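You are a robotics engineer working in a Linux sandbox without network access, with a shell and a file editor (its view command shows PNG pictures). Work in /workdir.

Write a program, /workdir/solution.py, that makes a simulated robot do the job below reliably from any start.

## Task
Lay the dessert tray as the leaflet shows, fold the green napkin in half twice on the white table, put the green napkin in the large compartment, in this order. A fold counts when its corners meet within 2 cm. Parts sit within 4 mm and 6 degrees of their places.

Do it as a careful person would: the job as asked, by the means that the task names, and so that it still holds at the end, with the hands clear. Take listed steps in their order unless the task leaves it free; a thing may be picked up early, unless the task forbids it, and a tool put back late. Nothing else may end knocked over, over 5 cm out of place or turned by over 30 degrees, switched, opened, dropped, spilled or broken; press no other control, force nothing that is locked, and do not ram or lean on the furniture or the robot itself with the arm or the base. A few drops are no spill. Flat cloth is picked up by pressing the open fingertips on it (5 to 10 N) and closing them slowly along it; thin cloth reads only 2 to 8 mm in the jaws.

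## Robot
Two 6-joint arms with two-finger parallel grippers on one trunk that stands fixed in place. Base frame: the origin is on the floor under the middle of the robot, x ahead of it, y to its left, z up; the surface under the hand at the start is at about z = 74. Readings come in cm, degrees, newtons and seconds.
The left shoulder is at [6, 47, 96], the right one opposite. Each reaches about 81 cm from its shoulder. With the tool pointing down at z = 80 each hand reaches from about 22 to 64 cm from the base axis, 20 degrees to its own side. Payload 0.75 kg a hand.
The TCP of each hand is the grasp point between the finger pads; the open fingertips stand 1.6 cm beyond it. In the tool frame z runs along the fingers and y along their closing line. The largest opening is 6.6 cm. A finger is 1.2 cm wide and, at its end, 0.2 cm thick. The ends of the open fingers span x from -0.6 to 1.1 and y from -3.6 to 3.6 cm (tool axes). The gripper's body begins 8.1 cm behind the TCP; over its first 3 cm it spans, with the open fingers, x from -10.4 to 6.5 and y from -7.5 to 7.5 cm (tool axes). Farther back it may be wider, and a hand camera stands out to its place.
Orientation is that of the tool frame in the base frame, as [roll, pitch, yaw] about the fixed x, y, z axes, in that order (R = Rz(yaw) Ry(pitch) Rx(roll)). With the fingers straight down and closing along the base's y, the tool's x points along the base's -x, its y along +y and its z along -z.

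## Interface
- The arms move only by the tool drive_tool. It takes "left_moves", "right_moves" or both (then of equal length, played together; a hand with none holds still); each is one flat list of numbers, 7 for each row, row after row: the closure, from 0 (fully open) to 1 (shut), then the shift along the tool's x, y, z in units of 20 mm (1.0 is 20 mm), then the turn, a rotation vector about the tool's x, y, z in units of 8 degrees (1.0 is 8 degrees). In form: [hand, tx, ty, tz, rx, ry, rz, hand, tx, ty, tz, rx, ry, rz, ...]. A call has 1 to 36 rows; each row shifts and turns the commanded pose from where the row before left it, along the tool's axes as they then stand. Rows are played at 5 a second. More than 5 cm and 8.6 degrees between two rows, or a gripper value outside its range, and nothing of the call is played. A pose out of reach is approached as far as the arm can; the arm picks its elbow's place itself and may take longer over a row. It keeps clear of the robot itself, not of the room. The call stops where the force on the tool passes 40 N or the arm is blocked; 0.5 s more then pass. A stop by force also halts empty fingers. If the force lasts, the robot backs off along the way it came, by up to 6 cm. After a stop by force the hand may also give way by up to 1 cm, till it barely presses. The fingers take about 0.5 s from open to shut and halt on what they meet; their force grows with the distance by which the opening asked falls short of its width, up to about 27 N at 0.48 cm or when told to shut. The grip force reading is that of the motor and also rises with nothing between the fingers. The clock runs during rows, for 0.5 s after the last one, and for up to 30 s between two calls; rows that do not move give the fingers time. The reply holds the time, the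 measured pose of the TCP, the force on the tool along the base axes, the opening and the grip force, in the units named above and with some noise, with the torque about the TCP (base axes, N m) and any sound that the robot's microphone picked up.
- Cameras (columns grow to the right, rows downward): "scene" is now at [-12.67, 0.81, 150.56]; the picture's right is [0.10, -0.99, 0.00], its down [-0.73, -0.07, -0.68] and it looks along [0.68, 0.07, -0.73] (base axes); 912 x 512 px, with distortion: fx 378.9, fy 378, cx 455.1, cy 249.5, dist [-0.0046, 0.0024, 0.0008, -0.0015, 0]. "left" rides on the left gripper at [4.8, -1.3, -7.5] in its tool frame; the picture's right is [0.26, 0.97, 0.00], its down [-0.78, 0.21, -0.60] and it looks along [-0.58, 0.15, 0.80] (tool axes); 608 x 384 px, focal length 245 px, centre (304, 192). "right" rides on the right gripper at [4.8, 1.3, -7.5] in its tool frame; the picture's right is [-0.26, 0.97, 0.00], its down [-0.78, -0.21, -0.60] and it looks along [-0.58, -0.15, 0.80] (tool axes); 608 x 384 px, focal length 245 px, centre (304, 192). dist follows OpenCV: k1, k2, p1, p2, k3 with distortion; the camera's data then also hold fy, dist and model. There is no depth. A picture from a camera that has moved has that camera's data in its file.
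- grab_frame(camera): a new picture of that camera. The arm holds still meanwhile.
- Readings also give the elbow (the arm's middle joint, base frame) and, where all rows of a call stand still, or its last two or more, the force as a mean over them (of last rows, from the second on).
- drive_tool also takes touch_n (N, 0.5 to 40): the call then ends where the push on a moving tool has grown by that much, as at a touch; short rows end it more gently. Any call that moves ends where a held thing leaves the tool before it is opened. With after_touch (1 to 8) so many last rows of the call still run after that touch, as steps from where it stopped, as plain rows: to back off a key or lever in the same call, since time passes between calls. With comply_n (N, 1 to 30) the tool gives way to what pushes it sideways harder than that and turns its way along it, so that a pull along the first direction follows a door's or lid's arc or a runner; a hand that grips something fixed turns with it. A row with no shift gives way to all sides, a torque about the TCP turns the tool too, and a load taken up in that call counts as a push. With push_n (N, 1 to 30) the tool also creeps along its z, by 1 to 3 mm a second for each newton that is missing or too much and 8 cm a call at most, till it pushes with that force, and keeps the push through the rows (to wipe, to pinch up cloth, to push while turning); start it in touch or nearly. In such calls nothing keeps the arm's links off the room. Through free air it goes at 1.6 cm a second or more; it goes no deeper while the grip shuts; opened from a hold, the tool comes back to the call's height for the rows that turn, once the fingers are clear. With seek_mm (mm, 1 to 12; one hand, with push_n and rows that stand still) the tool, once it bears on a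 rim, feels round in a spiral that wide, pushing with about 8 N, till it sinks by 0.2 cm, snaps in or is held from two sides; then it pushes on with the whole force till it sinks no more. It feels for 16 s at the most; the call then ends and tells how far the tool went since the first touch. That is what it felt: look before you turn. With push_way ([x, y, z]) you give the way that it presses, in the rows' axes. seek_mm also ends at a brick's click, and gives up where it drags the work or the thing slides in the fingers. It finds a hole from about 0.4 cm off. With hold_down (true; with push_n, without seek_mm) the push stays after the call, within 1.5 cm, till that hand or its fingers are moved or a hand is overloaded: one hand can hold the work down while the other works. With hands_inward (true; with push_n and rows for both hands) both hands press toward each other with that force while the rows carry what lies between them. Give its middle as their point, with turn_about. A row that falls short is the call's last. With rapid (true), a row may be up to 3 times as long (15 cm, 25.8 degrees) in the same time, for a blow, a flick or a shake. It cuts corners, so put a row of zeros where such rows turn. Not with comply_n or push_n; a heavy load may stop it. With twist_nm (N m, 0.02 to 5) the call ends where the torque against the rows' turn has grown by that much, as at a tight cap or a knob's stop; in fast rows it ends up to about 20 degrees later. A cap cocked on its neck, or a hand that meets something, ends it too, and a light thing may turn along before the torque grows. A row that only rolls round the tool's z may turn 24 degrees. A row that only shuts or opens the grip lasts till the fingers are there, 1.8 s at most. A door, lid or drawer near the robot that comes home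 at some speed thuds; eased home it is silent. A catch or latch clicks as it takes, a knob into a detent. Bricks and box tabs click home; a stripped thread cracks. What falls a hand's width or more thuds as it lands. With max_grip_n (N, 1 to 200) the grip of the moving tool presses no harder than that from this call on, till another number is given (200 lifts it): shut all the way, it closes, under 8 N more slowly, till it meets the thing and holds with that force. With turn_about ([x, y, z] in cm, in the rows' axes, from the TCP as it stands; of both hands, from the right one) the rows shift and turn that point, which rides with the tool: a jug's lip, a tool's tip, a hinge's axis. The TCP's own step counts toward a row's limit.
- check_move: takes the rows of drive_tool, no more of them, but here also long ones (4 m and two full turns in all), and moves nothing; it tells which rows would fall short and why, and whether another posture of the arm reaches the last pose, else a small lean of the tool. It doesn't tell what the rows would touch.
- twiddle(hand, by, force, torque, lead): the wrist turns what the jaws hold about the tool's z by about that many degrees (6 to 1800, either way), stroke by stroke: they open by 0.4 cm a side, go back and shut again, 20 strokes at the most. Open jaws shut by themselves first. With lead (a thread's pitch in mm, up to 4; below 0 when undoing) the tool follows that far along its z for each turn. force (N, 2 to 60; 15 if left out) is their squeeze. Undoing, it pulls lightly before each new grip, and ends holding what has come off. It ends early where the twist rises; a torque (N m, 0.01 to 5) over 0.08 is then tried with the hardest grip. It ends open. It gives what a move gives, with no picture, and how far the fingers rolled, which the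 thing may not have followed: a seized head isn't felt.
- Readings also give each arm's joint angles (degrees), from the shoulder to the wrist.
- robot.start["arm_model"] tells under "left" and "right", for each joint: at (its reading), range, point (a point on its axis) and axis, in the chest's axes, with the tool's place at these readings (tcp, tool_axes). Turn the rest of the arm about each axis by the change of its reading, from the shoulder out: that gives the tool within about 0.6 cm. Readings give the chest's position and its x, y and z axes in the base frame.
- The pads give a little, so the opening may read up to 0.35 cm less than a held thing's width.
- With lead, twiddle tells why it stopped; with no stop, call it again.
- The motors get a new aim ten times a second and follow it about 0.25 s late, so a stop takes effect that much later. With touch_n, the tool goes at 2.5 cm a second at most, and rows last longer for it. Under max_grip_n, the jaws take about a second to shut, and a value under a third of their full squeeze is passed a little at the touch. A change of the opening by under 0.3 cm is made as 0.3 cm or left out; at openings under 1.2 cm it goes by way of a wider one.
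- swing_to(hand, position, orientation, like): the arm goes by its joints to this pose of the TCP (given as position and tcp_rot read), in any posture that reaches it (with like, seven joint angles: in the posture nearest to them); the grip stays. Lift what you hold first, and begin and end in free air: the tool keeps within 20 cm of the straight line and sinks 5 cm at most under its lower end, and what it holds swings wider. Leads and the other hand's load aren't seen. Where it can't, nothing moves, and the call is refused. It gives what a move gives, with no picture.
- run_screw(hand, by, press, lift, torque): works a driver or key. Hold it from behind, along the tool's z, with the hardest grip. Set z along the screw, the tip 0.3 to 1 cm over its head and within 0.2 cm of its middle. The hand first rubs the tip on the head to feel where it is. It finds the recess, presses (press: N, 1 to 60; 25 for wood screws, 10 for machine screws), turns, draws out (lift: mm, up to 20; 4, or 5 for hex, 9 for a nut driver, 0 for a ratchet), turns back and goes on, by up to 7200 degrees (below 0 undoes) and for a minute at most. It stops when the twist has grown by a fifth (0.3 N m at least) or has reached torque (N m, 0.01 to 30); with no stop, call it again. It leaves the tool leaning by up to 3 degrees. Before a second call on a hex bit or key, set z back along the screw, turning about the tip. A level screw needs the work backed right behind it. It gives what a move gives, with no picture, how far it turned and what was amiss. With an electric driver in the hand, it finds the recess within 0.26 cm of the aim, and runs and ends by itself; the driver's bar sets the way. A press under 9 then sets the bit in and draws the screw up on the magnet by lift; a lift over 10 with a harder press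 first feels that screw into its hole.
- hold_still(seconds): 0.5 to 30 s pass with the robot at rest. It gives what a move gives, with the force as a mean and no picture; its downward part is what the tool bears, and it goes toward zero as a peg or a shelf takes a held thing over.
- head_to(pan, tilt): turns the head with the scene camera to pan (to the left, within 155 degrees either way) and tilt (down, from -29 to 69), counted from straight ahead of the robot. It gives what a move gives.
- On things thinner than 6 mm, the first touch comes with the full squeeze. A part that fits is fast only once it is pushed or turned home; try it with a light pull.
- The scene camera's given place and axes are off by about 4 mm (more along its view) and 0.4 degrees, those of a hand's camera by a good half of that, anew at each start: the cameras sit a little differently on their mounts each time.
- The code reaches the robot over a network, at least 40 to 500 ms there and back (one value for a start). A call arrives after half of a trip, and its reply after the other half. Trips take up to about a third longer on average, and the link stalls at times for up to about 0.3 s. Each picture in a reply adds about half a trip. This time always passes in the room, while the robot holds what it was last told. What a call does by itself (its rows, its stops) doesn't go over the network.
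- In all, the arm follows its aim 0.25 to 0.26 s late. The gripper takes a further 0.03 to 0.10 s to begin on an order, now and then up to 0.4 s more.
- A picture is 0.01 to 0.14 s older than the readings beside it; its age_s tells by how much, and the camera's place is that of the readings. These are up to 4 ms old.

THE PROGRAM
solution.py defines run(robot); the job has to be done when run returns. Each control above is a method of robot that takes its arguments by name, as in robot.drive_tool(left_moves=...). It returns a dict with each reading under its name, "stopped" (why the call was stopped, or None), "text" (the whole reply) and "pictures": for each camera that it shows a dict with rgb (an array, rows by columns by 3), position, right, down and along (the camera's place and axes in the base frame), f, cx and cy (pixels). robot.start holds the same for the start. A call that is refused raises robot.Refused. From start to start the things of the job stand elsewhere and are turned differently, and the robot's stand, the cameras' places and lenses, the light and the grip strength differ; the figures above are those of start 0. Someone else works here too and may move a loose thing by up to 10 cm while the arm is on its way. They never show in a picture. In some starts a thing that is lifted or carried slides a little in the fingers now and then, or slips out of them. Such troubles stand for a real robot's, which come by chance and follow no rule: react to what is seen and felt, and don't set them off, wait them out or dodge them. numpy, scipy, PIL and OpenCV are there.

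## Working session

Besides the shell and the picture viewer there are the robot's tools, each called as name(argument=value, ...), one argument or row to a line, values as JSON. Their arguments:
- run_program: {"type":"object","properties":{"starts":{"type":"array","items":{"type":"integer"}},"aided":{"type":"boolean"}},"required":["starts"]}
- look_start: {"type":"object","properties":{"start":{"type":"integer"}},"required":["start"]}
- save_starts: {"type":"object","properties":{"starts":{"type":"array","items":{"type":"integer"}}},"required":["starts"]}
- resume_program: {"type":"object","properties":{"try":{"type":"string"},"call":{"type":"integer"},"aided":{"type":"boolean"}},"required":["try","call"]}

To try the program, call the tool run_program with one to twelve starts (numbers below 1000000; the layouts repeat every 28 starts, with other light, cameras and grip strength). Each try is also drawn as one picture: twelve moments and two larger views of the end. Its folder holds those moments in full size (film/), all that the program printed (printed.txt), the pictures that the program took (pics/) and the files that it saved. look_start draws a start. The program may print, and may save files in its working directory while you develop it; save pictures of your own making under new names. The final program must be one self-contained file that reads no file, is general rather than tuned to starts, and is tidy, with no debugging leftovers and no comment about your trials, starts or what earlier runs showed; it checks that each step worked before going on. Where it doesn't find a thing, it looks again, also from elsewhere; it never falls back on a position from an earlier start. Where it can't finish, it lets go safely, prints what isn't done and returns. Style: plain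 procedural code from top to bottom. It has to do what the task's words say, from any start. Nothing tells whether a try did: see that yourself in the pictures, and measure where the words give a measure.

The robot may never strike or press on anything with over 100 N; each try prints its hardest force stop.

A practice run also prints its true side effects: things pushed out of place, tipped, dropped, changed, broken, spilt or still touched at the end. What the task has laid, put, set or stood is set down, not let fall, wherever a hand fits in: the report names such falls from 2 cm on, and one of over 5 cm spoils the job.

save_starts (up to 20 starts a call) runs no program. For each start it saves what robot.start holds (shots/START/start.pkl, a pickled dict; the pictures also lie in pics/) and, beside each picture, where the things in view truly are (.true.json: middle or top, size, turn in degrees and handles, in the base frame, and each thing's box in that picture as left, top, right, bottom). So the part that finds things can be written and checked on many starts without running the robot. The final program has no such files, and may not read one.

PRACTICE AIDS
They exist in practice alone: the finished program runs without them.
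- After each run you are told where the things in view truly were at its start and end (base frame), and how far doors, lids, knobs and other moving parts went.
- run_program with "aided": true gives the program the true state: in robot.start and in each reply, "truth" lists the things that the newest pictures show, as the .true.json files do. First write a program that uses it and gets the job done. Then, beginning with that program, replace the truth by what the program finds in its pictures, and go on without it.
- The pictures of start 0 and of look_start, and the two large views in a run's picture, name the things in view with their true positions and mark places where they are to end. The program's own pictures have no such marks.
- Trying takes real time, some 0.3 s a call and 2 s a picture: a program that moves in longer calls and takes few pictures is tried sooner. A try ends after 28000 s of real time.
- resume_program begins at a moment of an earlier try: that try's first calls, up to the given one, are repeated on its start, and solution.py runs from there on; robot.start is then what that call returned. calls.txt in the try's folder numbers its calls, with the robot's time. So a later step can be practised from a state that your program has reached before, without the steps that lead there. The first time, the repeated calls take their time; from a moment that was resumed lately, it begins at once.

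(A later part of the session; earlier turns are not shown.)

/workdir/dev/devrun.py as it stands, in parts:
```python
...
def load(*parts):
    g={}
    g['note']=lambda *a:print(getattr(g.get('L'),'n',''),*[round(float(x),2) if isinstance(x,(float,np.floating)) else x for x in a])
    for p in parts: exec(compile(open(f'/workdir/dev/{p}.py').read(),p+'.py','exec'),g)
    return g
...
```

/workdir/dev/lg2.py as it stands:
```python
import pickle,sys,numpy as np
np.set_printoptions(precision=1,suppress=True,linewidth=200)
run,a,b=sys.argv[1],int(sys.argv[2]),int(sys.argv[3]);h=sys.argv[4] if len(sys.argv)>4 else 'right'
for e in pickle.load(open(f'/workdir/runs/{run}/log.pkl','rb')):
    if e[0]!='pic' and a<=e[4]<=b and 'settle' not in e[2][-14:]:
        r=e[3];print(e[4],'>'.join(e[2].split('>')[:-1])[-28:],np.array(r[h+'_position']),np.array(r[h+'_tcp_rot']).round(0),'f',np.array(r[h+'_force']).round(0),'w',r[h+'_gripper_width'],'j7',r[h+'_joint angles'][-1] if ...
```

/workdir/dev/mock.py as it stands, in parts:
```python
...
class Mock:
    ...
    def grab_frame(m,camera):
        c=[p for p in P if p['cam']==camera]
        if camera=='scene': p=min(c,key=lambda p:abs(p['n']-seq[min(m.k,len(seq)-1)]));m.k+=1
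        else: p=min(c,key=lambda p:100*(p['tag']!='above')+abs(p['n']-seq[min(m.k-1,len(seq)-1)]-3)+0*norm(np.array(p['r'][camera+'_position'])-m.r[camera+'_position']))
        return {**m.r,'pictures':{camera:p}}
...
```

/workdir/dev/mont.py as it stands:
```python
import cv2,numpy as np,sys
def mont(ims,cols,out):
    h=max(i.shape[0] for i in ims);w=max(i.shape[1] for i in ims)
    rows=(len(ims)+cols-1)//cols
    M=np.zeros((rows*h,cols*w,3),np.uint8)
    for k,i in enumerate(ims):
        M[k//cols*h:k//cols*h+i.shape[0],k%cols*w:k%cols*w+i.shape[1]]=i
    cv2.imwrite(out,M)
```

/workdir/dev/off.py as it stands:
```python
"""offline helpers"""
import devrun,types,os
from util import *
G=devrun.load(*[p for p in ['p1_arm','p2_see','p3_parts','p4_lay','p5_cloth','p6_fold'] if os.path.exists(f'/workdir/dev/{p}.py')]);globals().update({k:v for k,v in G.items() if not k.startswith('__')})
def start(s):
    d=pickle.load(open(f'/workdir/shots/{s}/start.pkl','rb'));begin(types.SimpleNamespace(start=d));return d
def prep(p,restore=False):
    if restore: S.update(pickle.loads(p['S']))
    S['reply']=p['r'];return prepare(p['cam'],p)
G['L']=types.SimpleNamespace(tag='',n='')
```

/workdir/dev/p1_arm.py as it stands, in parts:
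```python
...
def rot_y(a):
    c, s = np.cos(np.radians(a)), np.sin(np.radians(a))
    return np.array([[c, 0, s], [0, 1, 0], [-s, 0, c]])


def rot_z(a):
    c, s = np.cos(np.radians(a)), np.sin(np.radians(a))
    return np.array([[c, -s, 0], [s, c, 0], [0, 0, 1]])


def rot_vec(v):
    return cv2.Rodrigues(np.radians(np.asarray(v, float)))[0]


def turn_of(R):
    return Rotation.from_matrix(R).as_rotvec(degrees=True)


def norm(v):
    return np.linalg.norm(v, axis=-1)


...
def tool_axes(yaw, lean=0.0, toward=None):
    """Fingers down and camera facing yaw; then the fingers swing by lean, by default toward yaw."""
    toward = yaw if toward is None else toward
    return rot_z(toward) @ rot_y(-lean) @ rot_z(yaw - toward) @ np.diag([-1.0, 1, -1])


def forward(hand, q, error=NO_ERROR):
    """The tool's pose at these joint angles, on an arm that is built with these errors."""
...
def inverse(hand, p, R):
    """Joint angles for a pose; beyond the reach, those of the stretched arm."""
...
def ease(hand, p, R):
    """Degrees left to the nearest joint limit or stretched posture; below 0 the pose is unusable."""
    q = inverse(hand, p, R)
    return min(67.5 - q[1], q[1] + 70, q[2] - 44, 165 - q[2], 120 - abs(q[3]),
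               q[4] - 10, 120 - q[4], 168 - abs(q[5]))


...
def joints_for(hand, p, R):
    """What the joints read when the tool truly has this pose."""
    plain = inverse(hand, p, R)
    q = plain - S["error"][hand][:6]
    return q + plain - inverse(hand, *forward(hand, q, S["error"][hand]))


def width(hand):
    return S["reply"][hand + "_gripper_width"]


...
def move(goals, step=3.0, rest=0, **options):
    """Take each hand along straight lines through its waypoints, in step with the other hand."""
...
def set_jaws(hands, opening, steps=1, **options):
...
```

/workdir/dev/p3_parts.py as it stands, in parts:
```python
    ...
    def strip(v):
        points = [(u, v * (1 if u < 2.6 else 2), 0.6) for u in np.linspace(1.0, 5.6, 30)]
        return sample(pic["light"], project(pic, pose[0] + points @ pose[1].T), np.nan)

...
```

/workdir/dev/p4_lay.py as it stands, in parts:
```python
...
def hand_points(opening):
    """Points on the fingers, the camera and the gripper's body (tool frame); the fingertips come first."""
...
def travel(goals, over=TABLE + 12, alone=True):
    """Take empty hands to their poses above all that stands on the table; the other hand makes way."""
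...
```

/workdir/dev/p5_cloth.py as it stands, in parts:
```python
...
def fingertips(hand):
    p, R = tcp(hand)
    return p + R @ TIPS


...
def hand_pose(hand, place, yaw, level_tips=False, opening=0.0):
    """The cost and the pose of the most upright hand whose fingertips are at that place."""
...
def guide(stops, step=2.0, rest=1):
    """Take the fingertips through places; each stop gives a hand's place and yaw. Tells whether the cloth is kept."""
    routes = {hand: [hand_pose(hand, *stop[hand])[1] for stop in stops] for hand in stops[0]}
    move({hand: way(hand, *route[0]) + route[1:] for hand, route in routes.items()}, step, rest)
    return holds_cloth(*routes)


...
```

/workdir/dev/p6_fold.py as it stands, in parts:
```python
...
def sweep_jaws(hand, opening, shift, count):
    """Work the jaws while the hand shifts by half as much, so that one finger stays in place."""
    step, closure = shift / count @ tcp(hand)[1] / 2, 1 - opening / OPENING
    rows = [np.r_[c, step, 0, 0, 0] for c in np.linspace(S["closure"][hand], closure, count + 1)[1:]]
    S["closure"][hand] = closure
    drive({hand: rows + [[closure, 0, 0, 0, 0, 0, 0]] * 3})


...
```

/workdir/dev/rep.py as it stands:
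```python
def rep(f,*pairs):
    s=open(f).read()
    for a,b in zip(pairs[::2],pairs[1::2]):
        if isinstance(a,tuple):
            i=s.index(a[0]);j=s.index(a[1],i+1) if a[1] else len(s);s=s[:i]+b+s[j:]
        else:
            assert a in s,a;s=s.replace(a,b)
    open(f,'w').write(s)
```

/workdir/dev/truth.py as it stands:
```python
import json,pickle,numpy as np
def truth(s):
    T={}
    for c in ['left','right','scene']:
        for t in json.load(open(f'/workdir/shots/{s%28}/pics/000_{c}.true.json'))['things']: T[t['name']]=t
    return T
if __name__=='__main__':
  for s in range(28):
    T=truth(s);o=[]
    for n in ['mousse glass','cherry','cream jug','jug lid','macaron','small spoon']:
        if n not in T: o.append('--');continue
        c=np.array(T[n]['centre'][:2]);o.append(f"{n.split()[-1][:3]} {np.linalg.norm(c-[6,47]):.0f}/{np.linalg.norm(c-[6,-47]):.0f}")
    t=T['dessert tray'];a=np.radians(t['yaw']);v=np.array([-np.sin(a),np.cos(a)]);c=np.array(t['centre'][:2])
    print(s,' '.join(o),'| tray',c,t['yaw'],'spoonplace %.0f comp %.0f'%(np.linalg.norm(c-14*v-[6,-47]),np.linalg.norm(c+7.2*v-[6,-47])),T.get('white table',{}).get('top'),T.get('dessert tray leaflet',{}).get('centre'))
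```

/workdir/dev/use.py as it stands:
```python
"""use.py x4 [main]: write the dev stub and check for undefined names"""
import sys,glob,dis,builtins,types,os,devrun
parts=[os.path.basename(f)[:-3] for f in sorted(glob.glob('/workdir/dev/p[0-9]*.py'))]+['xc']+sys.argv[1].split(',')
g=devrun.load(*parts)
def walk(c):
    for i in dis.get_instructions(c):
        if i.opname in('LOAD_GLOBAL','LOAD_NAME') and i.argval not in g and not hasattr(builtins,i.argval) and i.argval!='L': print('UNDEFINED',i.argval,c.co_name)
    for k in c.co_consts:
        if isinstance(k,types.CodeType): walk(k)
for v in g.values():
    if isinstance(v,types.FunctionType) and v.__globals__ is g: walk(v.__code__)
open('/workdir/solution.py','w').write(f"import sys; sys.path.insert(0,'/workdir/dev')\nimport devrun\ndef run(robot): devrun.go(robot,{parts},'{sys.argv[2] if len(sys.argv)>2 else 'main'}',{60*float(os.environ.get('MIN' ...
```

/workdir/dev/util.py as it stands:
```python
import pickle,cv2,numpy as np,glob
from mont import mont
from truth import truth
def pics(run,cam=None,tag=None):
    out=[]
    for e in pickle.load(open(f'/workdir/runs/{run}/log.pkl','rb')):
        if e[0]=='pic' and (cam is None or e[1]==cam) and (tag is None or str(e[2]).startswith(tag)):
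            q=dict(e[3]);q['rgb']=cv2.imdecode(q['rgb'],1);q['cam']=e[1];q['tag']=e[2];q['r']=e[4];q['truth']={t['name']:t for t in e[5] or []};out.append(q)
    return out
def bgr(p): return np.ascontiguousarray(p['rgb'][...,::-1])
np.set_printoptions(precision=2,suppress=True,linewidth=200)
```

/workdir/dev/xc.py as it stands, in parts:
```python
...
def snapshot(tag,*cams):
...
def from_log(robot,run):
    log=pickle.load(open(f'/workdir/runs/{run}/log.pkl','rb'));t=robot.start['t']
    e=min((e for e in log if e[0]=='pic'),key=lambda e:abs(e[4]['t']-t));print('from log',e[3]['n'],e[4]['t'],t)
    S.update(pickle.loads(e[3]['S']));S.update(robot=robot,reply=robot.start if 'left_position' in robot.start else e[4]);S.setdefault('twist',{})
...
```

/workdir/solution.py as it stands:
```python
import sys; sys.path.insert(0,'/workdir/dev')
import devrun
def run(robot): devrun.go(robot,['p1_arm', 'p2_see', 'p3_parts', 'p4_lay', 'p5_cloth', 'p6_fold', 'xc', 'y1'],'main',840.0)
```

```bash
cd /workdir/dev && cat > y2.py <<'EOF'
def main(robot):
    from_log(robot,'052_start0')
    Q=open('/workdir/dev/queue.txt').read().strip().split('\n');open('/workdir/dev/queue.txt','w').write('\n'.join(Q[1:]))
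    V=dict(bite=4.6,depth=1.6,tilt=-3,aside=0,split=True,n=12,share=1.0,end=0.0);V.update(eval('dict(%s)'%Q[0]));note(V)
    middle,sides,yaw=np.array([41.52,3.35]),[16.52,16.9],1.97
    inward,aside=rot_z(yaw).T[:2]
    pin=at(middle,TABLE)+(V['bite']-sides[0]/2)*inward+V['aside']*aside
    cost,(p,R)=hand_pose("right",pin-OPENING/2*inward,yaw-90,True,OPENING)
    tips=p+R@TIPS;R=rot_vec(-V['tilt']*aside)@R;p=tips-R@TIPS
    S['closure']={'left':0.0,'right':0.0}
    travel({'right':(p+2*UP,R),'left':(np.array([29,18,84.]),tool_axes(-58,55))},alone=False)
    move({'right':[(p+0.8*UP,R)]},step=1.2);f=[S['reply']['right_force']]
    move({'right':[(p-V['depth']*UP,R)]},step=0.6,rest=1)
    def st(tag,cams=('left',)):
        pp,RR=tcp('right');note(tag,'f',S['reply']['right_force'],'tips',fingertips('right')-tips,'pin',(fingertips('right')+width('right')/2*inward-pin)@inward,'tilt',np.degrees(np.arcsin(RR[2,1]*np.sign(RR[:,1]@inward))),'w',width('right'),S['reply']['right_grip_force'])
        L.tag='g'+tag;[robot.grab_frame(camera=c) for c in cams]
    note(f);st('pressed',())
    if V['split']:
        for w in(3.3,1.65): sweep_jaws('right',w,w/2*inward*V['share'],int(round(w/6.6*V['n'])));st(str(w))
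        sweep_jaws('right',0,1.65/2*inward*V['share'],3)
    else: sweep_jaws('right',V['end'],(OPENING-V['end'])/2*inward*V['share'],V['n'])
    st('shut')
    p=p+OPENING/2*inward*V['share']
    move({'right':[(p+2*UP,R),(p+7*UP+2.5*inward,R)]},step=1.2,rest=2);st('up',('left','right'));snapshot('gup')
EOF
printf 'bite=4.6\nbite=5.6\nbite=7.4,tilt=0\n' > queue.txt; MIN=5 python use.py y2
```

```text
ok ['p1_arm', 'p2_see', 'p3_parts', 'p4_lay', 'p5_cloth', 'p6_fold', 'xc', 'y2']
```

resume_program(
  try="052_start0",
  call=141,
  aided=true,
)

```text
start 0: the program ran to its end; ended at 426 s after 3 calls; force stops 0; side effects: none; picture: runs/054_start0/film.png
truly, at the start (base frame, cm): dessert tray middle [49.9, -26.4, 75.0], turned -95.0 degrees; mousse glass middle [43.3, 8.3, 77.2], turned 62.0 degrees; cherry middle [34.7, 3.6, 75.0], turned -52.0 degrees; cream jug middle [46.9, -6.0, 76.5], turned -125.0 degrees; jug lid middle [55.7, -5.9, 75.3], turned -72.0 degrees; macaron middle [55.5, 1.4, 75.0], turned -144.0 degrees; small spoon middle [28.4, 12.0, 74.5], turned 133.0 degrees; green napkin middle [46.1, 29.7, 76.3], its own corners [[51.5, 28.7, 74.1], [48.9, 20.3, 74.1], [41.5, 24.0, 74.1], [47.7, 41.0, 74.1]], 21% lying open; white table top [52.5, 10.0, 74.0], turned -90.0 degrees; large compartment top [57.1, -27.1, 74.5], turned -95.0 degrees; dessert tray leaflet middle [71.9, 15.4, 87.3], turned -86.0 degrees
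truly, at the end (base frame, cm): dessert tray middle [49.9, -26.4, 75.0], turned -95.0 degrees; mousse glass middle [60.5, 80.9, 77.2], turned 132.0 degrees; cherry middle [47.5, 82.1, 75.0], turned 45.0 degrees; cream jug middle [41.4, -26.3, 77.5], turned -143.0 degrees; jug lid middle [36.8, -16.5, 75.9], turned -68.0 degrees; macaron middle [42.3, 82.2, 75.0], turned -58.0 degrees; small spoon middle [36.8, 79.2, 74.5], turned -120.0 degrees; green napkin middle [42.3, 3.0, 74.3], its own corners [[49.9, -4.6, 74.1], [50.3, -4.7, 74.2], [50.5, -4.7, 74.2], [50.3, -3.9, 75.0]], 27% lying open; white table top [52.5, 10.0, 74.0], turned -90.0 degrees; dessert tray leaflet middle [71.9, 15.4, 87.3], turned -86.0 degrees
truly, parts that move: light switch rocker turns from -7 (shut) to 7 (open) degrees: 7 at the start, 7 to 7 on the way, 7 at the end
^^^^^^^^
  File "p4_lay.py", line 74, in travel
    raise Unfinished("an arm is blocked")
Unfinished: an arm is blocked
```

```bash
cd /workdir/dev && cat > gv.py <<'EOF'
from util import *
import sys,os
ims=[]
for r in sorted(os.listdir('/workdir/runs'))[-int(sys.argv[1]):]:
    print(r);print(''.join(l[:200].rstrip()+'\n' for l in open(f'/workdir/runs/{r}/out.txt') if 'from log' not in l))
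    for p in pics(r):
        if p['cam']!='scene': ims.append(cv2.putText(cv2.resize(bgr(p)[20:230,160:440] if p['cam']=='left' else bgr(p)[:300,100:500],(340,255),interpolation=cv2.INTER_CUBIC)[::-1 if p['cam']=='left' else 1,::-1 if p['cam']=='left' else 1].copy(),f"{r[:3]} {p['tag']}",(3,14),0,.5,(0,0,255),2))
mont(ims,int(sys.argv[2]),'a.png')
EOF
python gv.py 1 5
```

```text
054_start0
0 {'bite': 4.6, 'depth': 1.6, 'tilt': -3, 'aside': 0, 'split': True, 'n': 12, 'share': 1.0, 'end': 0.0}
  STOP 1 travel>move>follow>drive stopped in row 27 (left hand): the arm was blocked (arm near the robot's body); the commanded pose is now the measured one
  SHORT 2 travel>move>follow>drive left hand : row 8 (row 8: the arm would meet the robot's body; short by 0.4 cm and 1.0 degrees)
  SHORT 3 travel>move>follow>drive left hand : row 7 (row 7: the arm would meet the robot's body; short by 0.5 cm and 1.0 degrees)
Traceback (most recent call last):
  File "/workdir/dev/devrun.py", line 35, in go
    try: g[main](L)
         ~~~~~~~^^^
  File "y2.py", line 11, in main
    travel({'right':(p+2*UP,R),'left':(np.array([29,18,84.]),tool_axes(-58,55))},alone=False)
    ~~~~~~^^^^^^^^^^^^^^^^^^^^^^^^^^^^^^^^^^^^^^^^^^^^^^^^^^^^^^^^^^^^^^^^^^^^^^^^^^^^^^^^^^^
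  File "p4_lay.py", line 74, in travel
    raise Unfinished("an arm is blocked")
Unfinished: an arm is blocked
real 19
Traceback (most recent call last):
  File "/workdir/dev/gv.py", line 8, in <module>
    mont(ims,int(sys.argv[2]),'a.png')
    ~~~~^^^^^^^^^^^^^^^^^^^^^^^^^^^^^^
  File "/workdir/dev/mont.py", line 3, in mont
    h=max(i.shape[0] for i in ims);w=max(i.shape[1] for i in ims)
ValueError: max() iterable argument is empty
```

View /workdir/dev/a.png

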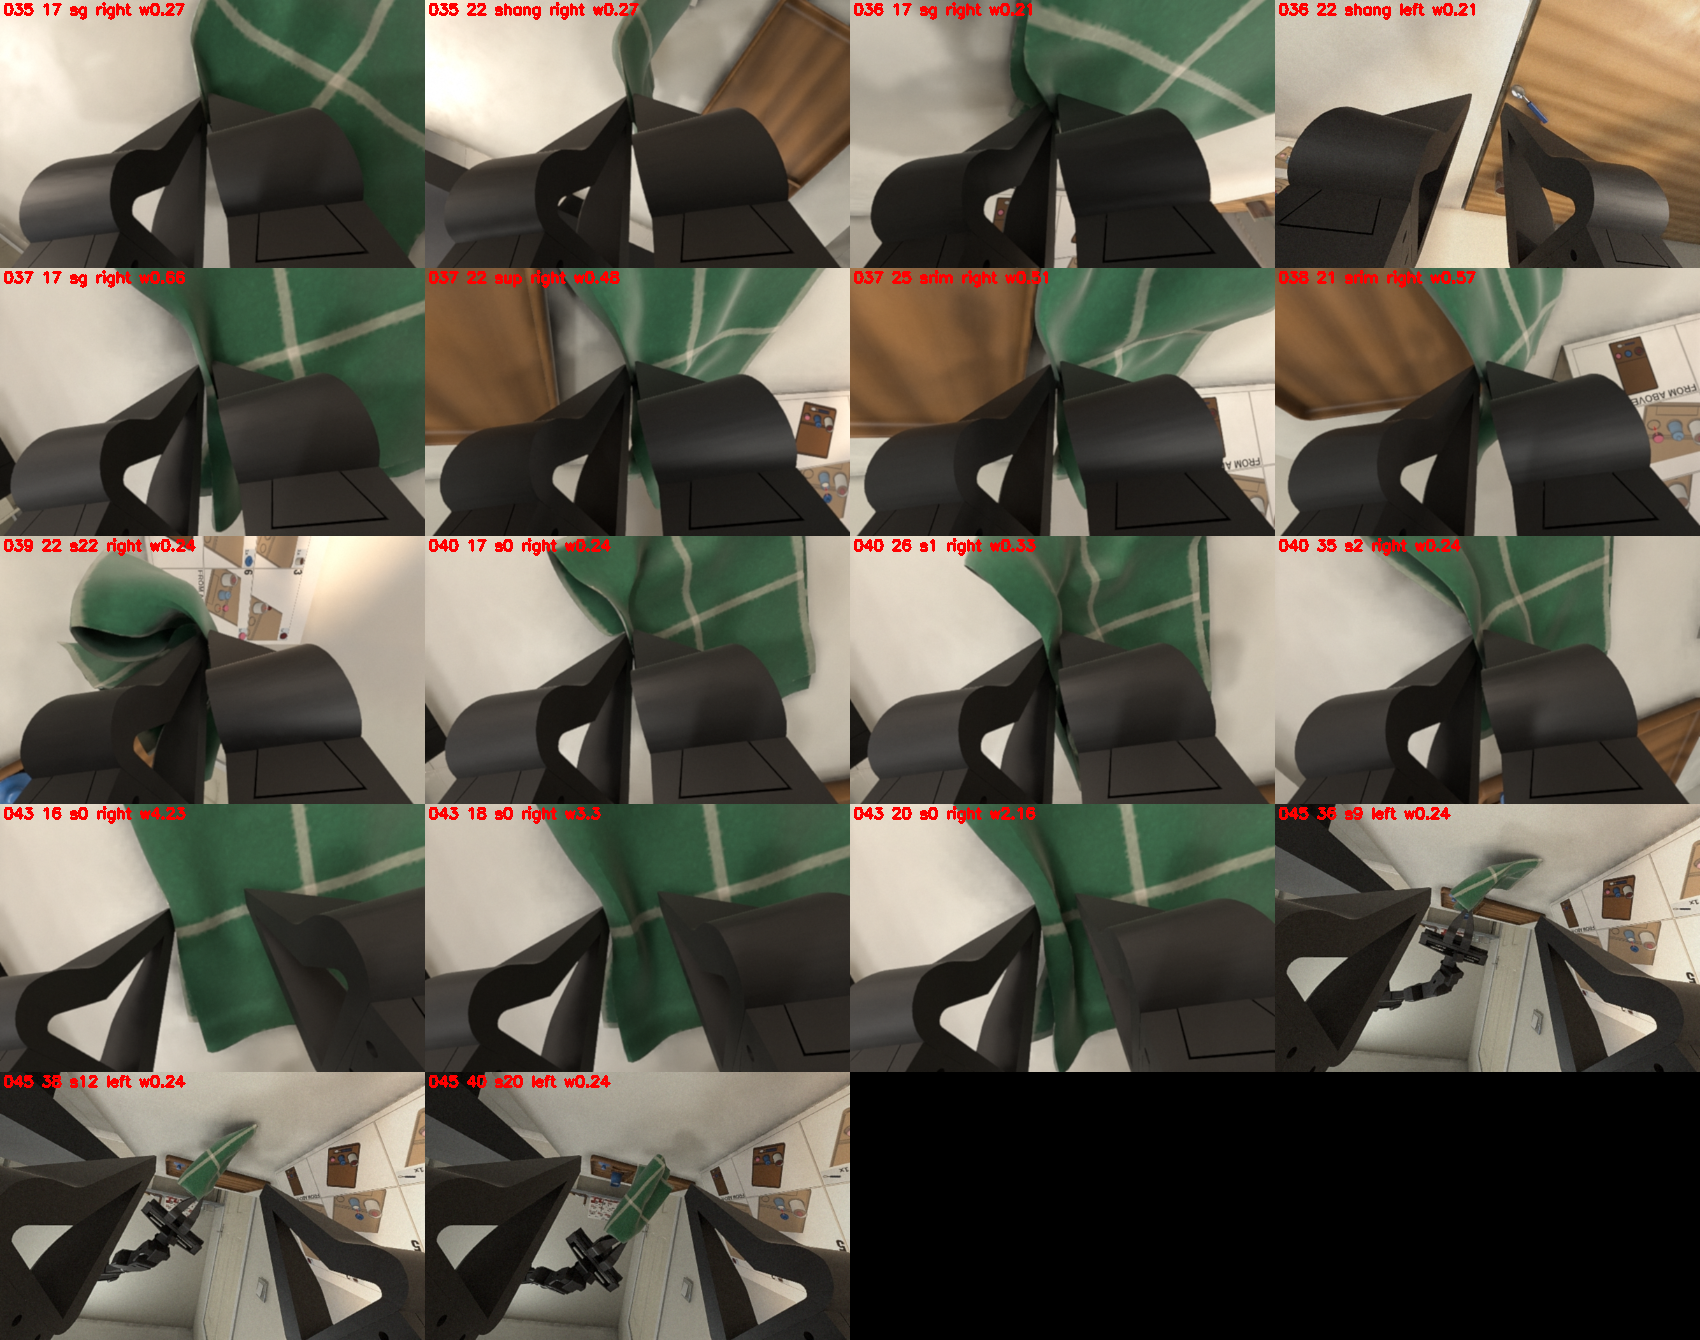

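```bash
cd /workdir/dev && python lg2.py 054_start0 0 4 left | cut -c1-150; sed -i 's/np.array(\[29,18,84.\]),tool_axes(-58,55)/np.array([32,19,85.]),tool_axes(-72,48)/' y2.py; printf 'bite=4.6\nbite=5.6\nbite=7.4,tilt=0\n' > queue.txt
```

```text
1 travel>move>follow [24.5 19.1 81.6] [-167.   41.  126.] f [ 4. -3. -9.] w 6.6 j7 -144.7 stopped in row 27 (left hand): the arm was blocked (arm near
2 travel>move>follow [24.4 19.2 81.2] [-167.   40.  126.] f [-1. -1.  4.] w 6.6 j7 -145.2 
3 travel>move>follow [24.4 19.2 81.3] [-168.   40.  125.] f [2. 0. 4.] w 6.6 j7 -145.4 
```

```bash
cd /workdir/dev && python - <<'EOF'
from off import *
p=pics('052_start0')[-1];prep(p,True)
T=np.array([37,3,75.]);o=[]
for x in range(24,40,2):
  for y in range(14,30,2):
    for z in (78,80,83):
      for yaw in range(-120,0,15):
        for lean in range(0,60,10):
            R=tool_axes(yaw,lean);q=np.array([x,y,z],float)
            if ease('left',q,R)<4: continue
            b=q+hand_points(6.6)@R.T
            if b[:,1].min()<13 or (b[48:,1].min()<16) or b[:,0].min()<21: continue
            off,turn=S['mount']['left'];c=q+R@off;v=(T-c)@(R@turn);px=245*v[:2]/v[2]
            if abs(px[0])<60 and -120<px[1]<10: o.append((c[0]+0.5*c[2]+0.2*norm(v),x,y,z,yaw,lean,c,px))
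for k in sorted(o,key=lambda a:a[0])[:6]: print(k)
EOF
```

```text
(np.float64(73.49933844151658), 30, 18, 78, -90, 50, array([28.82, 26.85, 79.15]), array([ 46.97, -13.55]))
(np.float64(73.87455340084779), 30, 20, 78, -90, 50, array([28.82, 28.85, 79.15]), array([ 40.57, -11.81]))
(np.float64(74.25304538063554), 30, 22, 78, -90, 50, array([28.82, 30.85, 79.15]), array([ 35.03, -10.31]))
(np.float64(74.36101072372206), 32, 20, 78, -75, 40, array([28.65, 27.92, 80.67]), array([-24.24,   4.02]))
(np.float64(74.5792499551305), 30, 18, 80, -90, 50, array([28.82, 26.85, 81.15]), array([ 50.51, -32.48]))
(np.float64(74.63421867000103), 30, 24, 78, -90, 50, array([28.82, 32.85, 79.15]), array([30.21, -9.  ]))
```

```bash
cd /workdir/dev && sed -i 's/np.array(\[32,19,85.\]),tool_axes(-72,48)/np.array([30,18,81.]),tool_axes(-90,45)/' y2.py; sed -i "s/def st(tag,cams=('left',))/def st(tag,cams=('left','right'))/" y2.py; sed -i 's/bgr(p)\[20:230,160:440\]/bgr(p)[110:245,260:440]/; s/(340,255)/(425,319)/' gv.py; printf 'bite=4.6\nbite=5.6\nbite=7.4,tilt=0\n' > queue.txt
```

```text
(no output)
```

resume_program(
  try="052_start0",
  call=141,
  aided=true,
)

```text
start 0: the program ran to its end; ended at 441 s after 16 calls; force stops 0; side effects: dt napkin is still touched; picture: runs/055_start0/film.png
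truly, at the start (base frame, cm): dessert tray middle [49.9, -26.4, 75.0], turned -95.0 degrees; mousse glass middle [43.3, 8.3, 77.2], turned 62.0 degrees; cherry middle [34.7, 3.6, 75.0], turned -52.0 degrees; cream jug middle [46.9, -6.0, 76.5], turned -125.0 degrees; jug lid middle [55.7, -5.9, 75.3], turned -72.0 degrees; macaron middle [55.5, 1.4, 75.0], turned -144.0 degrees; small spoon middle [28.4, 12.0, 74.5], turned 133.0 degrees; green napkin middle [46.1, 29.7, 76.3], its own corners [[51.5, 28.7, 74.1], [48.9, 20.3, 74.1], [41.5, 24.0, 74.1], [47.7, 41.0, 74.1]], 21% lying open; white table top [52.5, 10.0, 74.0], turned -90.0 degrees; large compartment top [57.1, -27.1, 74.5], turned -95.0 degrees; dessert tray leaflet middle [71.9, 15.4, 87.3], turned -86.0 degrees
truly, at the end (base frame, cm): dessert tray middle [49.9, -26.4, 75.0], turned -95.0 degrees; cherry middle [47.5, 82.1, 75.0], turned 45.0 degrees; cream jug middle [41.4, -26.3, 77.5], turned -143.0 degrees; jug lid middle [36.8, -16.5, 75.9], turned -68.0 degrees; macaron middle [42.3, 82.2, 75.0], turned -58.0 degrees; small spoon middle [36.8, 79.2, 74.5], turned -120.0 degrees; green napkin middle [43.8, 3.2, 75.7], its own corners [[51.7, -3.0, 74.1], [52.3, -2.9, 74.2], [52.6, -2.9, 74.3], [52.2, -2.1, 75.2]], 22% lying open; white table top [52.5, 10.0, 74.0], turned -90.0 degrees; large compartment top [57.1, -27.1, 74.5], turned -95.0 degrees; dessert tray leaflet middle [71.9, 15.4, 87.3], turned -86.0 degrees
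```

```bash
cd /workdir/dev && python gv.py 1 4
```

```text
055_start0
0 {'bite': 4.6, 'depth': 1.6, 'tilt': -3, 'aside': 0, 'split': True, 'n': 12, 'share': 1.0, 'end': 0.0}
3 [[-10.5, -13.6, 4.9]]
3 pressed f [-7.8, -10.2, 15.1] tips [ 0.5   0.79 -0.06] pin 0.51 tilt -1.92 w 6.57 0.0
4 3.3 f [-7.4, -8.0, 12.6] tips [ 1.84  1.04 -0.09] pin 0.22 tilt -2.3 w 3.3 0.1
7 1.65 f [-10.9, -10.4, 12.0] tips [ 2.59  1.11 -0.14] pin 0.15 tilt -2.02 w 1.65 0.0
10 shut f [-12.5, -13.2, 12.8] tips [ 3.31  1.18 -0.01] pin 0.21 tilt -2.03 w 0.33 26.7
13 up f [-2.9, -1.7, -7.1] tips [ 5.83 -0.68  5.12] pin 2.6 tilt -4.18 w 0.18 27.5
16 ## gup t 438.6 open 0.22 gap 1.58 K [52.2 -2.8 74.5] [[-0.5, -0.2, -0.4], [0.1, -0.2, -0.3], [0.4, -0.1, -0.2], [0.0, 0.6, 0.8]] real 199
real 199
```

View /workdir/dev/a.png

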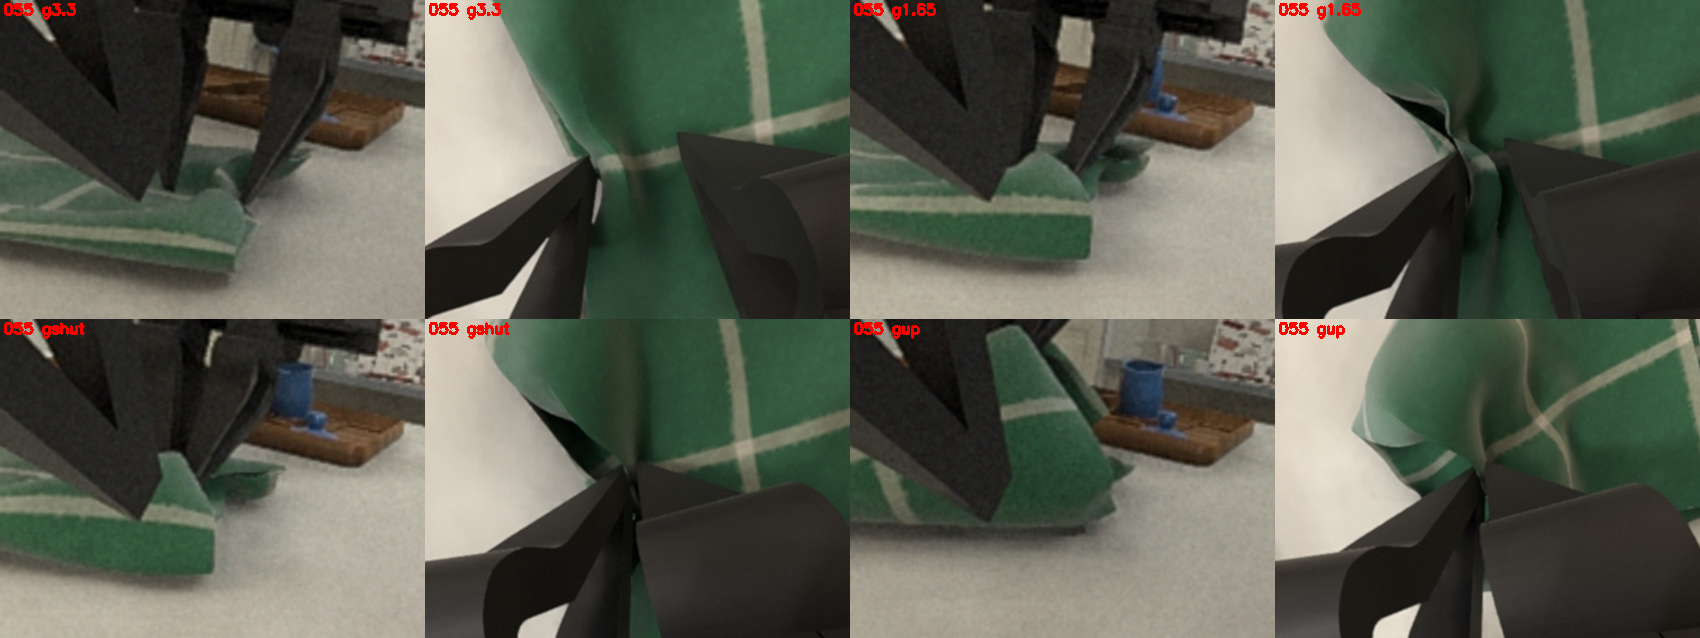

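```bash
cd /workdir/dev && cat > y3.py <<'EOF'
def main(robot):
    from_log(robot,'052_start0')
    Q=open('/workdir/dev/queue.txt').read().strip().split('\n');open('/workdir/dev/queue.txt','w').write('\n'.join(Q[1:]))
    V=dict(az=40,e=33,bite=3.0,depth=0.3,pin=False,way=20);V.update(eval('dict(%s)'%Q[0]));note(V)
    middle,sides,yaw=np.array([41.52,3.35]),[16.52,16.9],1.97
    inward,aside=rot_z(yaw).T[:2];edge=at(middle,TABLE)-sides[0]/2*inward
    R=rot_z(yaw+V['az'])@rot_y(V['e']-90)@tool_axes(-90);low=R@[0.38,-3.47,1.6];d=rot_z(yaw+V['way'])[:,0]/np.cos(np.radians(V['way']))
    p=edge-low-1.5*aside
    note('ease',ease('right',p,R),inverse('right',p,R))
    S['closure']={'left':0.0,'right':0.0}
    travel({'right':(p-1.2*d+1.0*UP,R)},alone=False,over=TABLE+14)
    def st(tag,cams=('right',)):
        pp,RR=tcp('right');note(tag,'f',S['reply']['right_force'],'tip',pp+RR@[0.38,-3.47,1.6]-edge,'w',width('right'),S['reply']['right_grip_force'],round(time.time()-L.t0))
        L.tag='g'+tag;[robot.grab_frame(camera=c) for c in cams]
    move({'right':[(p-1.2*d-V['depth']*UP,R),(p-V['depth']*UP,R)]},step=0.6);st('down')
    move({'right':[(p+1.5*d-V['depth']*UP,R)]},step=0.4);st('1.5')
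    move({'right':[(p+V['bite']*d-V['depth']*UP,R)]},step=0.4);st('in')
    set_jaws(['right'],0,5);st('shut')
    q=fingertips('right')
    guide([{'right':(at(q+inward,TABLE+7),yaw+V['az']-90)}],1.2);st('up');snapshot('gup')
EOF
printf 'az=40\n' > queue.txt; MIN=5 python use.py y3; python - <<'EOF'
from off import *
for az in (20,30,40,50):
  for e in (28,33,40):
    R=rot_z(az)@rot_y(e-90)@tool_axes(-90);p=np.array([32,1.5,74])-R@[0.38,-3.47,1.6];b=p+hand_points(6.6)@R.T
    print(az,e,round(ease('right',p,R)),inverse('right',p,R).round(),(p-20*R[:,2]).round(),b.min(0).round(1),R[:,1])
EOF
```

```text
ok ['p1_arm', 'p2_see', 'p3_parts', 'p4_lay', 'p5_cloth', 'p6_fold', 'xc', 'y3']
20 28 20 [  77.   48.   98. -100.   49. -130.] [16. -5. 87.] [ 16.4 -13.9  74. ] [0.44 0.16 0.88]
20 33 21 [  76.   46.   97.  -94.   44. -136.] [17. -4. 89.] [ 17.1 -13.6  74. ] [0.51 0.19 0.84]
20 40 20 [  74.   45.   94.  -83.   38. -148.] [19. -4. 91.] [ 18.4 -13.1  74. ] [0.6  0.22 0.77]
30 28 4 [  74.   45.  104. -116.   43. -122.] [17. -8. 87.] [ 16.9 -15.5  74. ] [0.41 0.23 0.88]
30 33 11 [  73.   44.  102. -109.   37. -129.] [18. -7. 89.] [ 17.6 -15.1  74. ] [0.47 0.27 0.84]
30 40 21 [  71.   42.   99.  -96.   31. -144.] [20. -6. 91.] [ 18.8 -14.4  74. ] [0.56 0.32 0.77]
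40 28 -15 [  71.   43.  108. -135.   39. -112.] [ 19. -10.  87.] [ 17.9 -16.6  74. ] [0.36 0.3  0.88]
40 33 -9 [  70.   42.  106. -129.   32. -119.] [20. -9. 89.] [ 18.6 -16.1  74. ] [0.42 0.35 0.84]
40 40 6 [  69.   41.  103. -114.   24. -135.] [21. -8. 91.] [ 19.6 -15.2  74. ] [0.49 0.41 0.77]
50 28 -35 [  67.   42.  111. -155.   37. -102.] [ 21. -12.  87.] [ 19.4 -17.2  74. ] [0.3  0.36 0.88]
50 33 -31 [  66.   41.  109. -151.   29. -107.] [ 22. -11.  89.] [ 19.9 -16.5  74. ] [0.35 0.42 0.84]
50 40 -20 [  65.   40.  105. -140.   18. -119.] [ 23. -10.  91.] [ 20.8 -15.5  74. ] [0.41 0.49 0.77]
```

```bash
cd /workdir/dev && sed -n '/^def relief/,/^def travel/p' p4_lay.py; cat > y4.py <<'EOF'
def main(robot):
    from_log(robot,'052_start0')
    for x in(32,35,38):
      for az,e in((0,33),(15,33),(28,33),(15,42),(35,42),(20,50)):
        R=rot_z(az)@rot_y(e-90)@tool_axes(-90);p=np.array([x,1.5,74])-R@[0.38,-3.47,1.6]
        P=[tcp('right')]+way('right',p+[8,0,15],R)+[(p+[8,0,0],R),(p,R)];P=[forward('right',joints_for('right',*a)) for a in P]
        rows=[np.r_[0,R0.T@(p1-p0)/2,turn_of(R0.T@R1)/8] for (p0,R0),(p1,R1) in zip(P,P[1:])]
        r=robot.check_move(right_moves=[float(v) for row in rows for v in row]);note(x,az,e,r['text'][:200].replace('\n',' | '))
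EOF
MIN=3 python use.py y4
```

```text
def relief(without=None):
    """A map of how high things stand."""
    local = in_tray(np.dstack([MAP_XY, MAP_XY[..., 0]]))[..., :2]
    inside = (TRAY_HALF - abs(local)).min(-1)
    top = np.where((inside > 0.9) & (abs(local[..., 1] + 3.8) > 0.4), TRAY_FLOOR, 2.0) * (inside > 0)
    for name, pose in S["parts"].items():
        for point in spine(name, pose) if name != without else []:
            covered = norm(MAP_XY - point[:2]) < PARTS[name]["radius"]
            top[covered] = np.maximum(top[covered], point[2] + PARTS[name]["height"] - TABLE)
            if name == GLASS:
                top[norm(MAP_XY - point[:2]) < 2.55] -= 1.05
    if without != NAPKIN:
        top = np.maximum(top, np.minimum(1.5 * CELL * ndimage.distance_transform_edt(S["napkin"]), 6))
    local = (MAP_XY - S["leaflet"][:2]) @ rot_z(S["leaflet"][2])[:2, :2]
    top = np.maximum(top, np.clip(1.9 * (local[..., 0] + 1.5), 0, 27) * (abs(local[..., 1]) < 22))
    return np.float32(TABLE + np.where(MAP_XY[..., 0] < 19, 10, top))


def hand_points(opening):
    """Points on the fingers, the camera and the gripper's body (tool frame); the fingertips come first."""
    points = []
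    for back in (0, 1, 2, 3, 4.5, 6, 8):
        thick, broad = min(0.2 + 0.43 * back, 2.3), min(0.5 + 0.28 * back, 2.4)
        points += [(0.25 + x, s * (opening / 2 + y), TIP - back)
                   for x in (-broad, 0, broad) for y in (0, thick) for s in (-1, 1)]
    points += [(x, y, -7.2) for x in (3.5, 6.5) for y in (-3, 0, 3)]
    points += [(x, y, -8.1) for x in (-3, 0, 3) for y in np.linspace(-7.5, 7.5, 7)]
    points += [(x, y, z) for x in (-10.4, -7, 4) for y in (-3, 0, 3) for z in (-8.1, -12, -16)]
    return np.array(points)


def within_reach(hand, p, R):
    """The pose, drawn back as far as the arm's length and the leaflet demand."""
    for _ in range(40):
        body = p + hand_points(OPENING) @ R.T
        if inverse(hand, p, R)[2] < 42:
            p = p - 0.5 * unit(at(p - 20 * R[:, 2] - shoulder(hand), 0))
        elif (before_leaflet(body) + 0.5 * np.minimum(body[:, 2] - TABLE, 30)).min() < 2.5:
            p = p - [0.5, 0, 0]
        else:
            break
    return p, R


def travel(goals, over=TABLE + 12, alone=True):
ok ['p1_arm', 'p2_see', 'p3_parts', 'p4_lay', 'p5_cloth', 'p6_fold', 'xc', 'y4']
```

```bash
cd /workdir/dev && python - <<'EOF'
from rep import rep
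rep('y3.py','''    R=rot_z(yaw+V['az'])@''','''    good=[]
    for dx in(0,3,6) if V['az'] is None else ():
      for az,e in((10,33),(25,33),(10,40),(30,40),(10,47),(30,47),(20,55)):
        R=rot_z(yaw+az)@rot_y(e-90)@tool_axes(-90);p=edge+[dx-1.3,-1.5,0]-R@[0.38,-3.47,1.6]
        P=[tcp('right')]+way('right',p+[8,0,15],R)+[(p+[8,0,0],R),(p,R)];P=[forward('right',joints_for('right',*a)) for a in P]
        rows=[np.r_[0,R0.T@(p1-p0)/2,turn_of(R0.T@R1)/8] for (p0,R0),(p1,R1) in zip(P,P[1:])]
        r=robot.check_move(right_moves=[float(v) for row in rows for v in row]);note(dx,az,e,r['text'][:130].replace('\\n',' | '))
        if dx==0 and 'short by' not in r['text']: good.append((az,e))
    if V['az'] is None: V['az'],V['e']=good[0];V['way']=V['az']/2;note(V)
    R=rot_z(yaw+V['az'])@''',"yaw+V['az']-90)}]","yaw-90)}]")
EOF
printf 'az=None\n' > queue.txt; MIN=5 python use.py y3
```

```text
ok ['p1_arm', 'p2_see', 'p3_parts', 'p4_lay', 'p5_cloth', 'p6_fold', 'xc', 'y3']
```

resume_program(
  try="052_start0",
  call=141,
  aided=true,
)

```text
start 0: the program ran to its end; ended at 437 s after 25 calls; force stops 0; side effects: none; picture: runs/056_start0/film.png
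truly, at the start (base frame, cm): dessert tray middle [49.9, -26.4, 75.0], turned -95.0 degrees; mousse glass middle [43.3, 8.3, 77.2], turned 62.0 degrees; cherry middle [34.7, 3.6, 75.0], turned -52.0 degrees; cream jug middle [46.9, -6.0, 76.5], turned -125.0 degrees; jug lid middle [55.7, -5.9, 75.3], turned -72.0 degrees; macaron middle [55.5, 1.4, 75.0], turned -144.0 degrees; small spoon middle [28.4, 12.0, 74.5], turned 133.0 degrees; green napkin middle [46.1, 29.7, 76.3], its own corners [[51.5, 28.7, 74.1], [48.9, 20.3, 74.1], [41.5, 24.0, 74.1], [47.7, 41.0, 74.1]], 21% lying open; white table top [52.5, 10.0, 74.0], turned -90.0 degrees; large compartment top [57.1, -27.1, 74.5], turned -95.0 degrees; dessert tray leaflet middle [71.9, 15.4, 87.3], turned -86.0 degrees
truly, at the end (base frame, cm): dessert tray middle [49.9, -26.4, 75.0], turned -95.0 degrees; mousse glass middle [60.5, 80.9, 77.2], turned 132.0 degrees; cherry middle [47.5, 82.1, 75.0], turned 45.0 degrees; cream jug middle [41.4, -26.3, 77.5], turned -143.0 degrees; macaron middle [42.3, 82.2, 75.0], turned -58.0 degrees; small spoon middle [36.8, 79.2, 74.5], turned -120.0 degrees; green napkin middle [42.3, 3.0, 74.3], its own corners [[49.9, -4.6, 74.1], [50.3, -4.7, 74.2], [50.5, -4.7, 74.2], [50.3, -3.9, 75.0]], 27% lying open; white table top [52.5, 10.0, 74.0], turned -90.0 degrees; large compartment top [57.1, -27.1, 74.5], turned -95.0 degrees
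^^^^^^^^
  File "p4_lay.py", line 74, in travel
    raise Unfinished("an arm is blocked")
Unfinished: an arm is blocked
```

```bash
cd /workdir/dev && python gv.py 1 4
```

```text
056_start0
0 {'az': None, 'e': 33, 'bite': 3.0, 'depth': 0.3, 'pin': False, 'way': 20}
1 0 10 33 right hand would fall short: row 6 (row 6: the arm would meet the robot's body; short by 0.8 cm and 0.0 degrees; another posture o
2 0 25 33 every row is in reach
3 0 10 40 right hand would fall short: row 4, 5, 6 (row 4: joint 6 at its end (1 is at the shoulder); short by 0.9 cm and 2.0 degrees; anoth
4 0 30 40 right hand would fall short: row 5, 6 (row 5: joint 6 at its end (1 is at the shoulder); short by 10.4 cm and 1.0 degrees; another
5 0 10 47 right hand would fall short: row 5, 6 (row 5: joint 6 at its end (1 is at the shoulder); short by 7.6 cm and 0.0 degrees; another
6 0 30 47 right hand would fall short: row 6 (row 6: joint 6 at its end (1 is at the shoulder); short by 8.2 cm and 0.0 degrees; another pos
7 0 20 55 every row is in reach
8 3 10 33 every row is in reach
9 3 25 33 every row is in reach
10 3 10 40 right hand would fall short: row 5, 6 (row 5: joint 6 at its end (1 is at the shoulder); short by 13.3 cm and 1.0 degrees; another
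11 3 30 40 right hand would fall short: row 5, 6 (row 5: joint 6 at its end (1 is at the shoulder); short by 7.8 cm and 0.0 degrees; another
12 3 10 47 right hand would fall short: row 5, 6 (row 5: joint 6 at its end (1 is at the shoulder); short by 3.0 cm and 1.0 degrees; another
13 3 30 47 right hand would fall short: row 6 (row 6: joint 6 at its end (1 is at the shoulder); short by 5.2 cm and 0.0 degrees; another pos
14 3 20 55 every row is in reach
15 6 10 33 every row is in reach
16 6 25 33 right hand would fall short: row 5, 6 (row 5: joint 6 at its end (1 is at the shoulder); short by 15.4 cm and 1.0 degrees; another
17 6 10 40 right hand would fall short: row 5, 6 (row 5: joint 6 at its end (1 is at the shoulder); short by 9.6 cm and 2.0 degrees; another
18 6 30 40 right hand would fall short: row 5, 6 (row 5: joint 6 at its end (1 is at the shoulder); short by 4.9 cm and 0.0 degrees; another
19 6 10 47 right hand would fall short: row 6 (row 6: joint 6 at its end (1 is at the shoulder); short by 7.2 cm and 0.0 degrees; another pos
20 6 30 47 right hand would fall short: row 6 (row 6: joint 6 at its end (1 is at the shoulder); short by 2.2 cm and 0.0 degrees; another pos
21 6 20 55 every row is in reach
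21 {'az': 25, 'e': 33, 'bite': 3.0, 'depth': 0.3, 'pin': False, 'way': 12.5}
21 ease 14.87 [  72.32   44.83   99.51 -105.13   38.17 -132.15]
  SHORT 23 travel>move>follow>drive right hand : row 4 (row 4: the arm would meet the robot's body; short by 0.6 cm and 1.0 degrees)
  SHORT 24 travel>move>follow>drive right hand : row 1 (row 1: the arm would meet the robot's body; short by 0.9 cm and 1.0 degrees)
  SHORT 25 travel>move>follow>drive right hand : row 1 (row 1: the arm would meet the robot's body; short by 1.3 cm and 2.0 degrees)
Traceback (most recent call last):
  File "/workdir/dev/devrun.py", line 35, in go
    try: g[main](L)
         ~~~~~~~^^^
  File "y3.py", line 20, in main
    travel({'right':(p-1.2*d+1.0*UP,R)},alone=False,over=TABLE+14)
    ~~~~~~^^^^^^^^^^^^^^^^^^^^^^^^^^^^^^^^^^^^^^^^^^^^^^^^^^^^^^^^
  File "p4_lay.py", line 74, in travel
    raise Unfinished("an arm is blocked")
Unfinished: an arm is blocked
real 38
Traceback (most recent call last):
  File "/workdir/dev/gv.py", line 8, in <module>
    mont(ims,int(sys.argv[2]),'a.png')
    ~~~~^^^^^^^^^^^^^^^^^^^^^^^^^^^^^^
  File "/workdir/dev/mont.py", line 3, in mont
    h=max(i.shape[0] for i in ims);w=max(i.shape[1] for i in ims)
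ValueError: max() iterable argument is empty
```

View /workdir/dev/a.png

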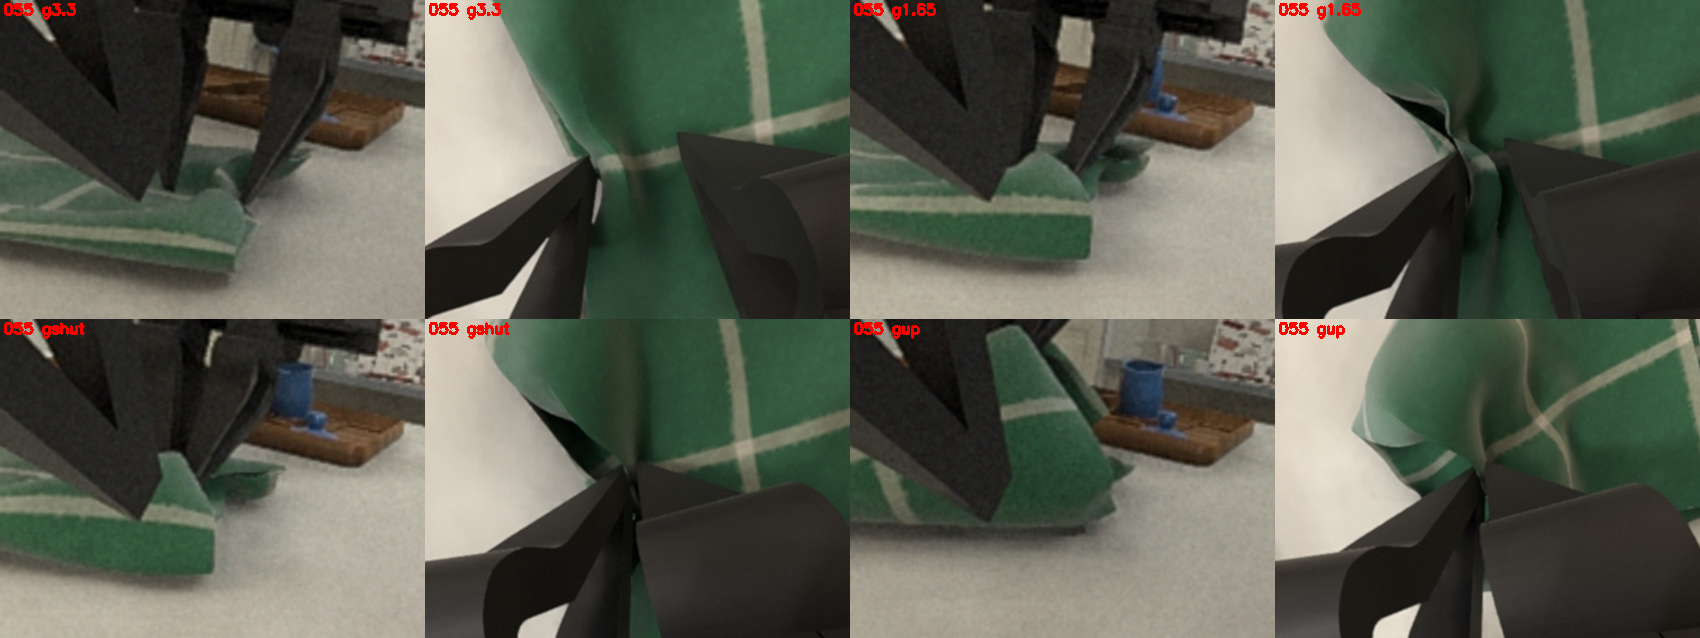

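```bash
cd /workdir/dev && python - <<'EOF'
from util import *
for e in pickle.load(open('/workdir/runs/056_start0/log.pkl','rb')):
    if e[0]=='drive_tool': print(e[4],len(e[1]['right_moves'])//7,e[3]['t'],e[3]['right_position'],e[3]['right_tcp_rot'],e[3]['right_joint angles'])
EOF
```

```text
22 36 432.2 [15.1, 10.19, 92.67] [179.6, 71.8, -83.3] [73.4, 26.7, 0.0, 108.3, 135.7, 33.3, -148.6]
23 6 434.1 [13.34, 11.96, 85.92] [149.2, 66.1, -112.1] [74.9, 37.6, 0.0, 103.1, 136.3, 36.6, -139.4]
24 25 435.2 [13.1, 11.87, 85.88] [149.0, 65.9, -111.6] [74.9, 37.7, 0.0, 103.1, 135.1, 36.8, -138.6]
25 25 436.4 [13.08, 11.84, 85.83] [149.1, 65.8, -111.4] [74.9, 37.7, 0.0, 103.2, 135.0, 36.8, -138.6]
```

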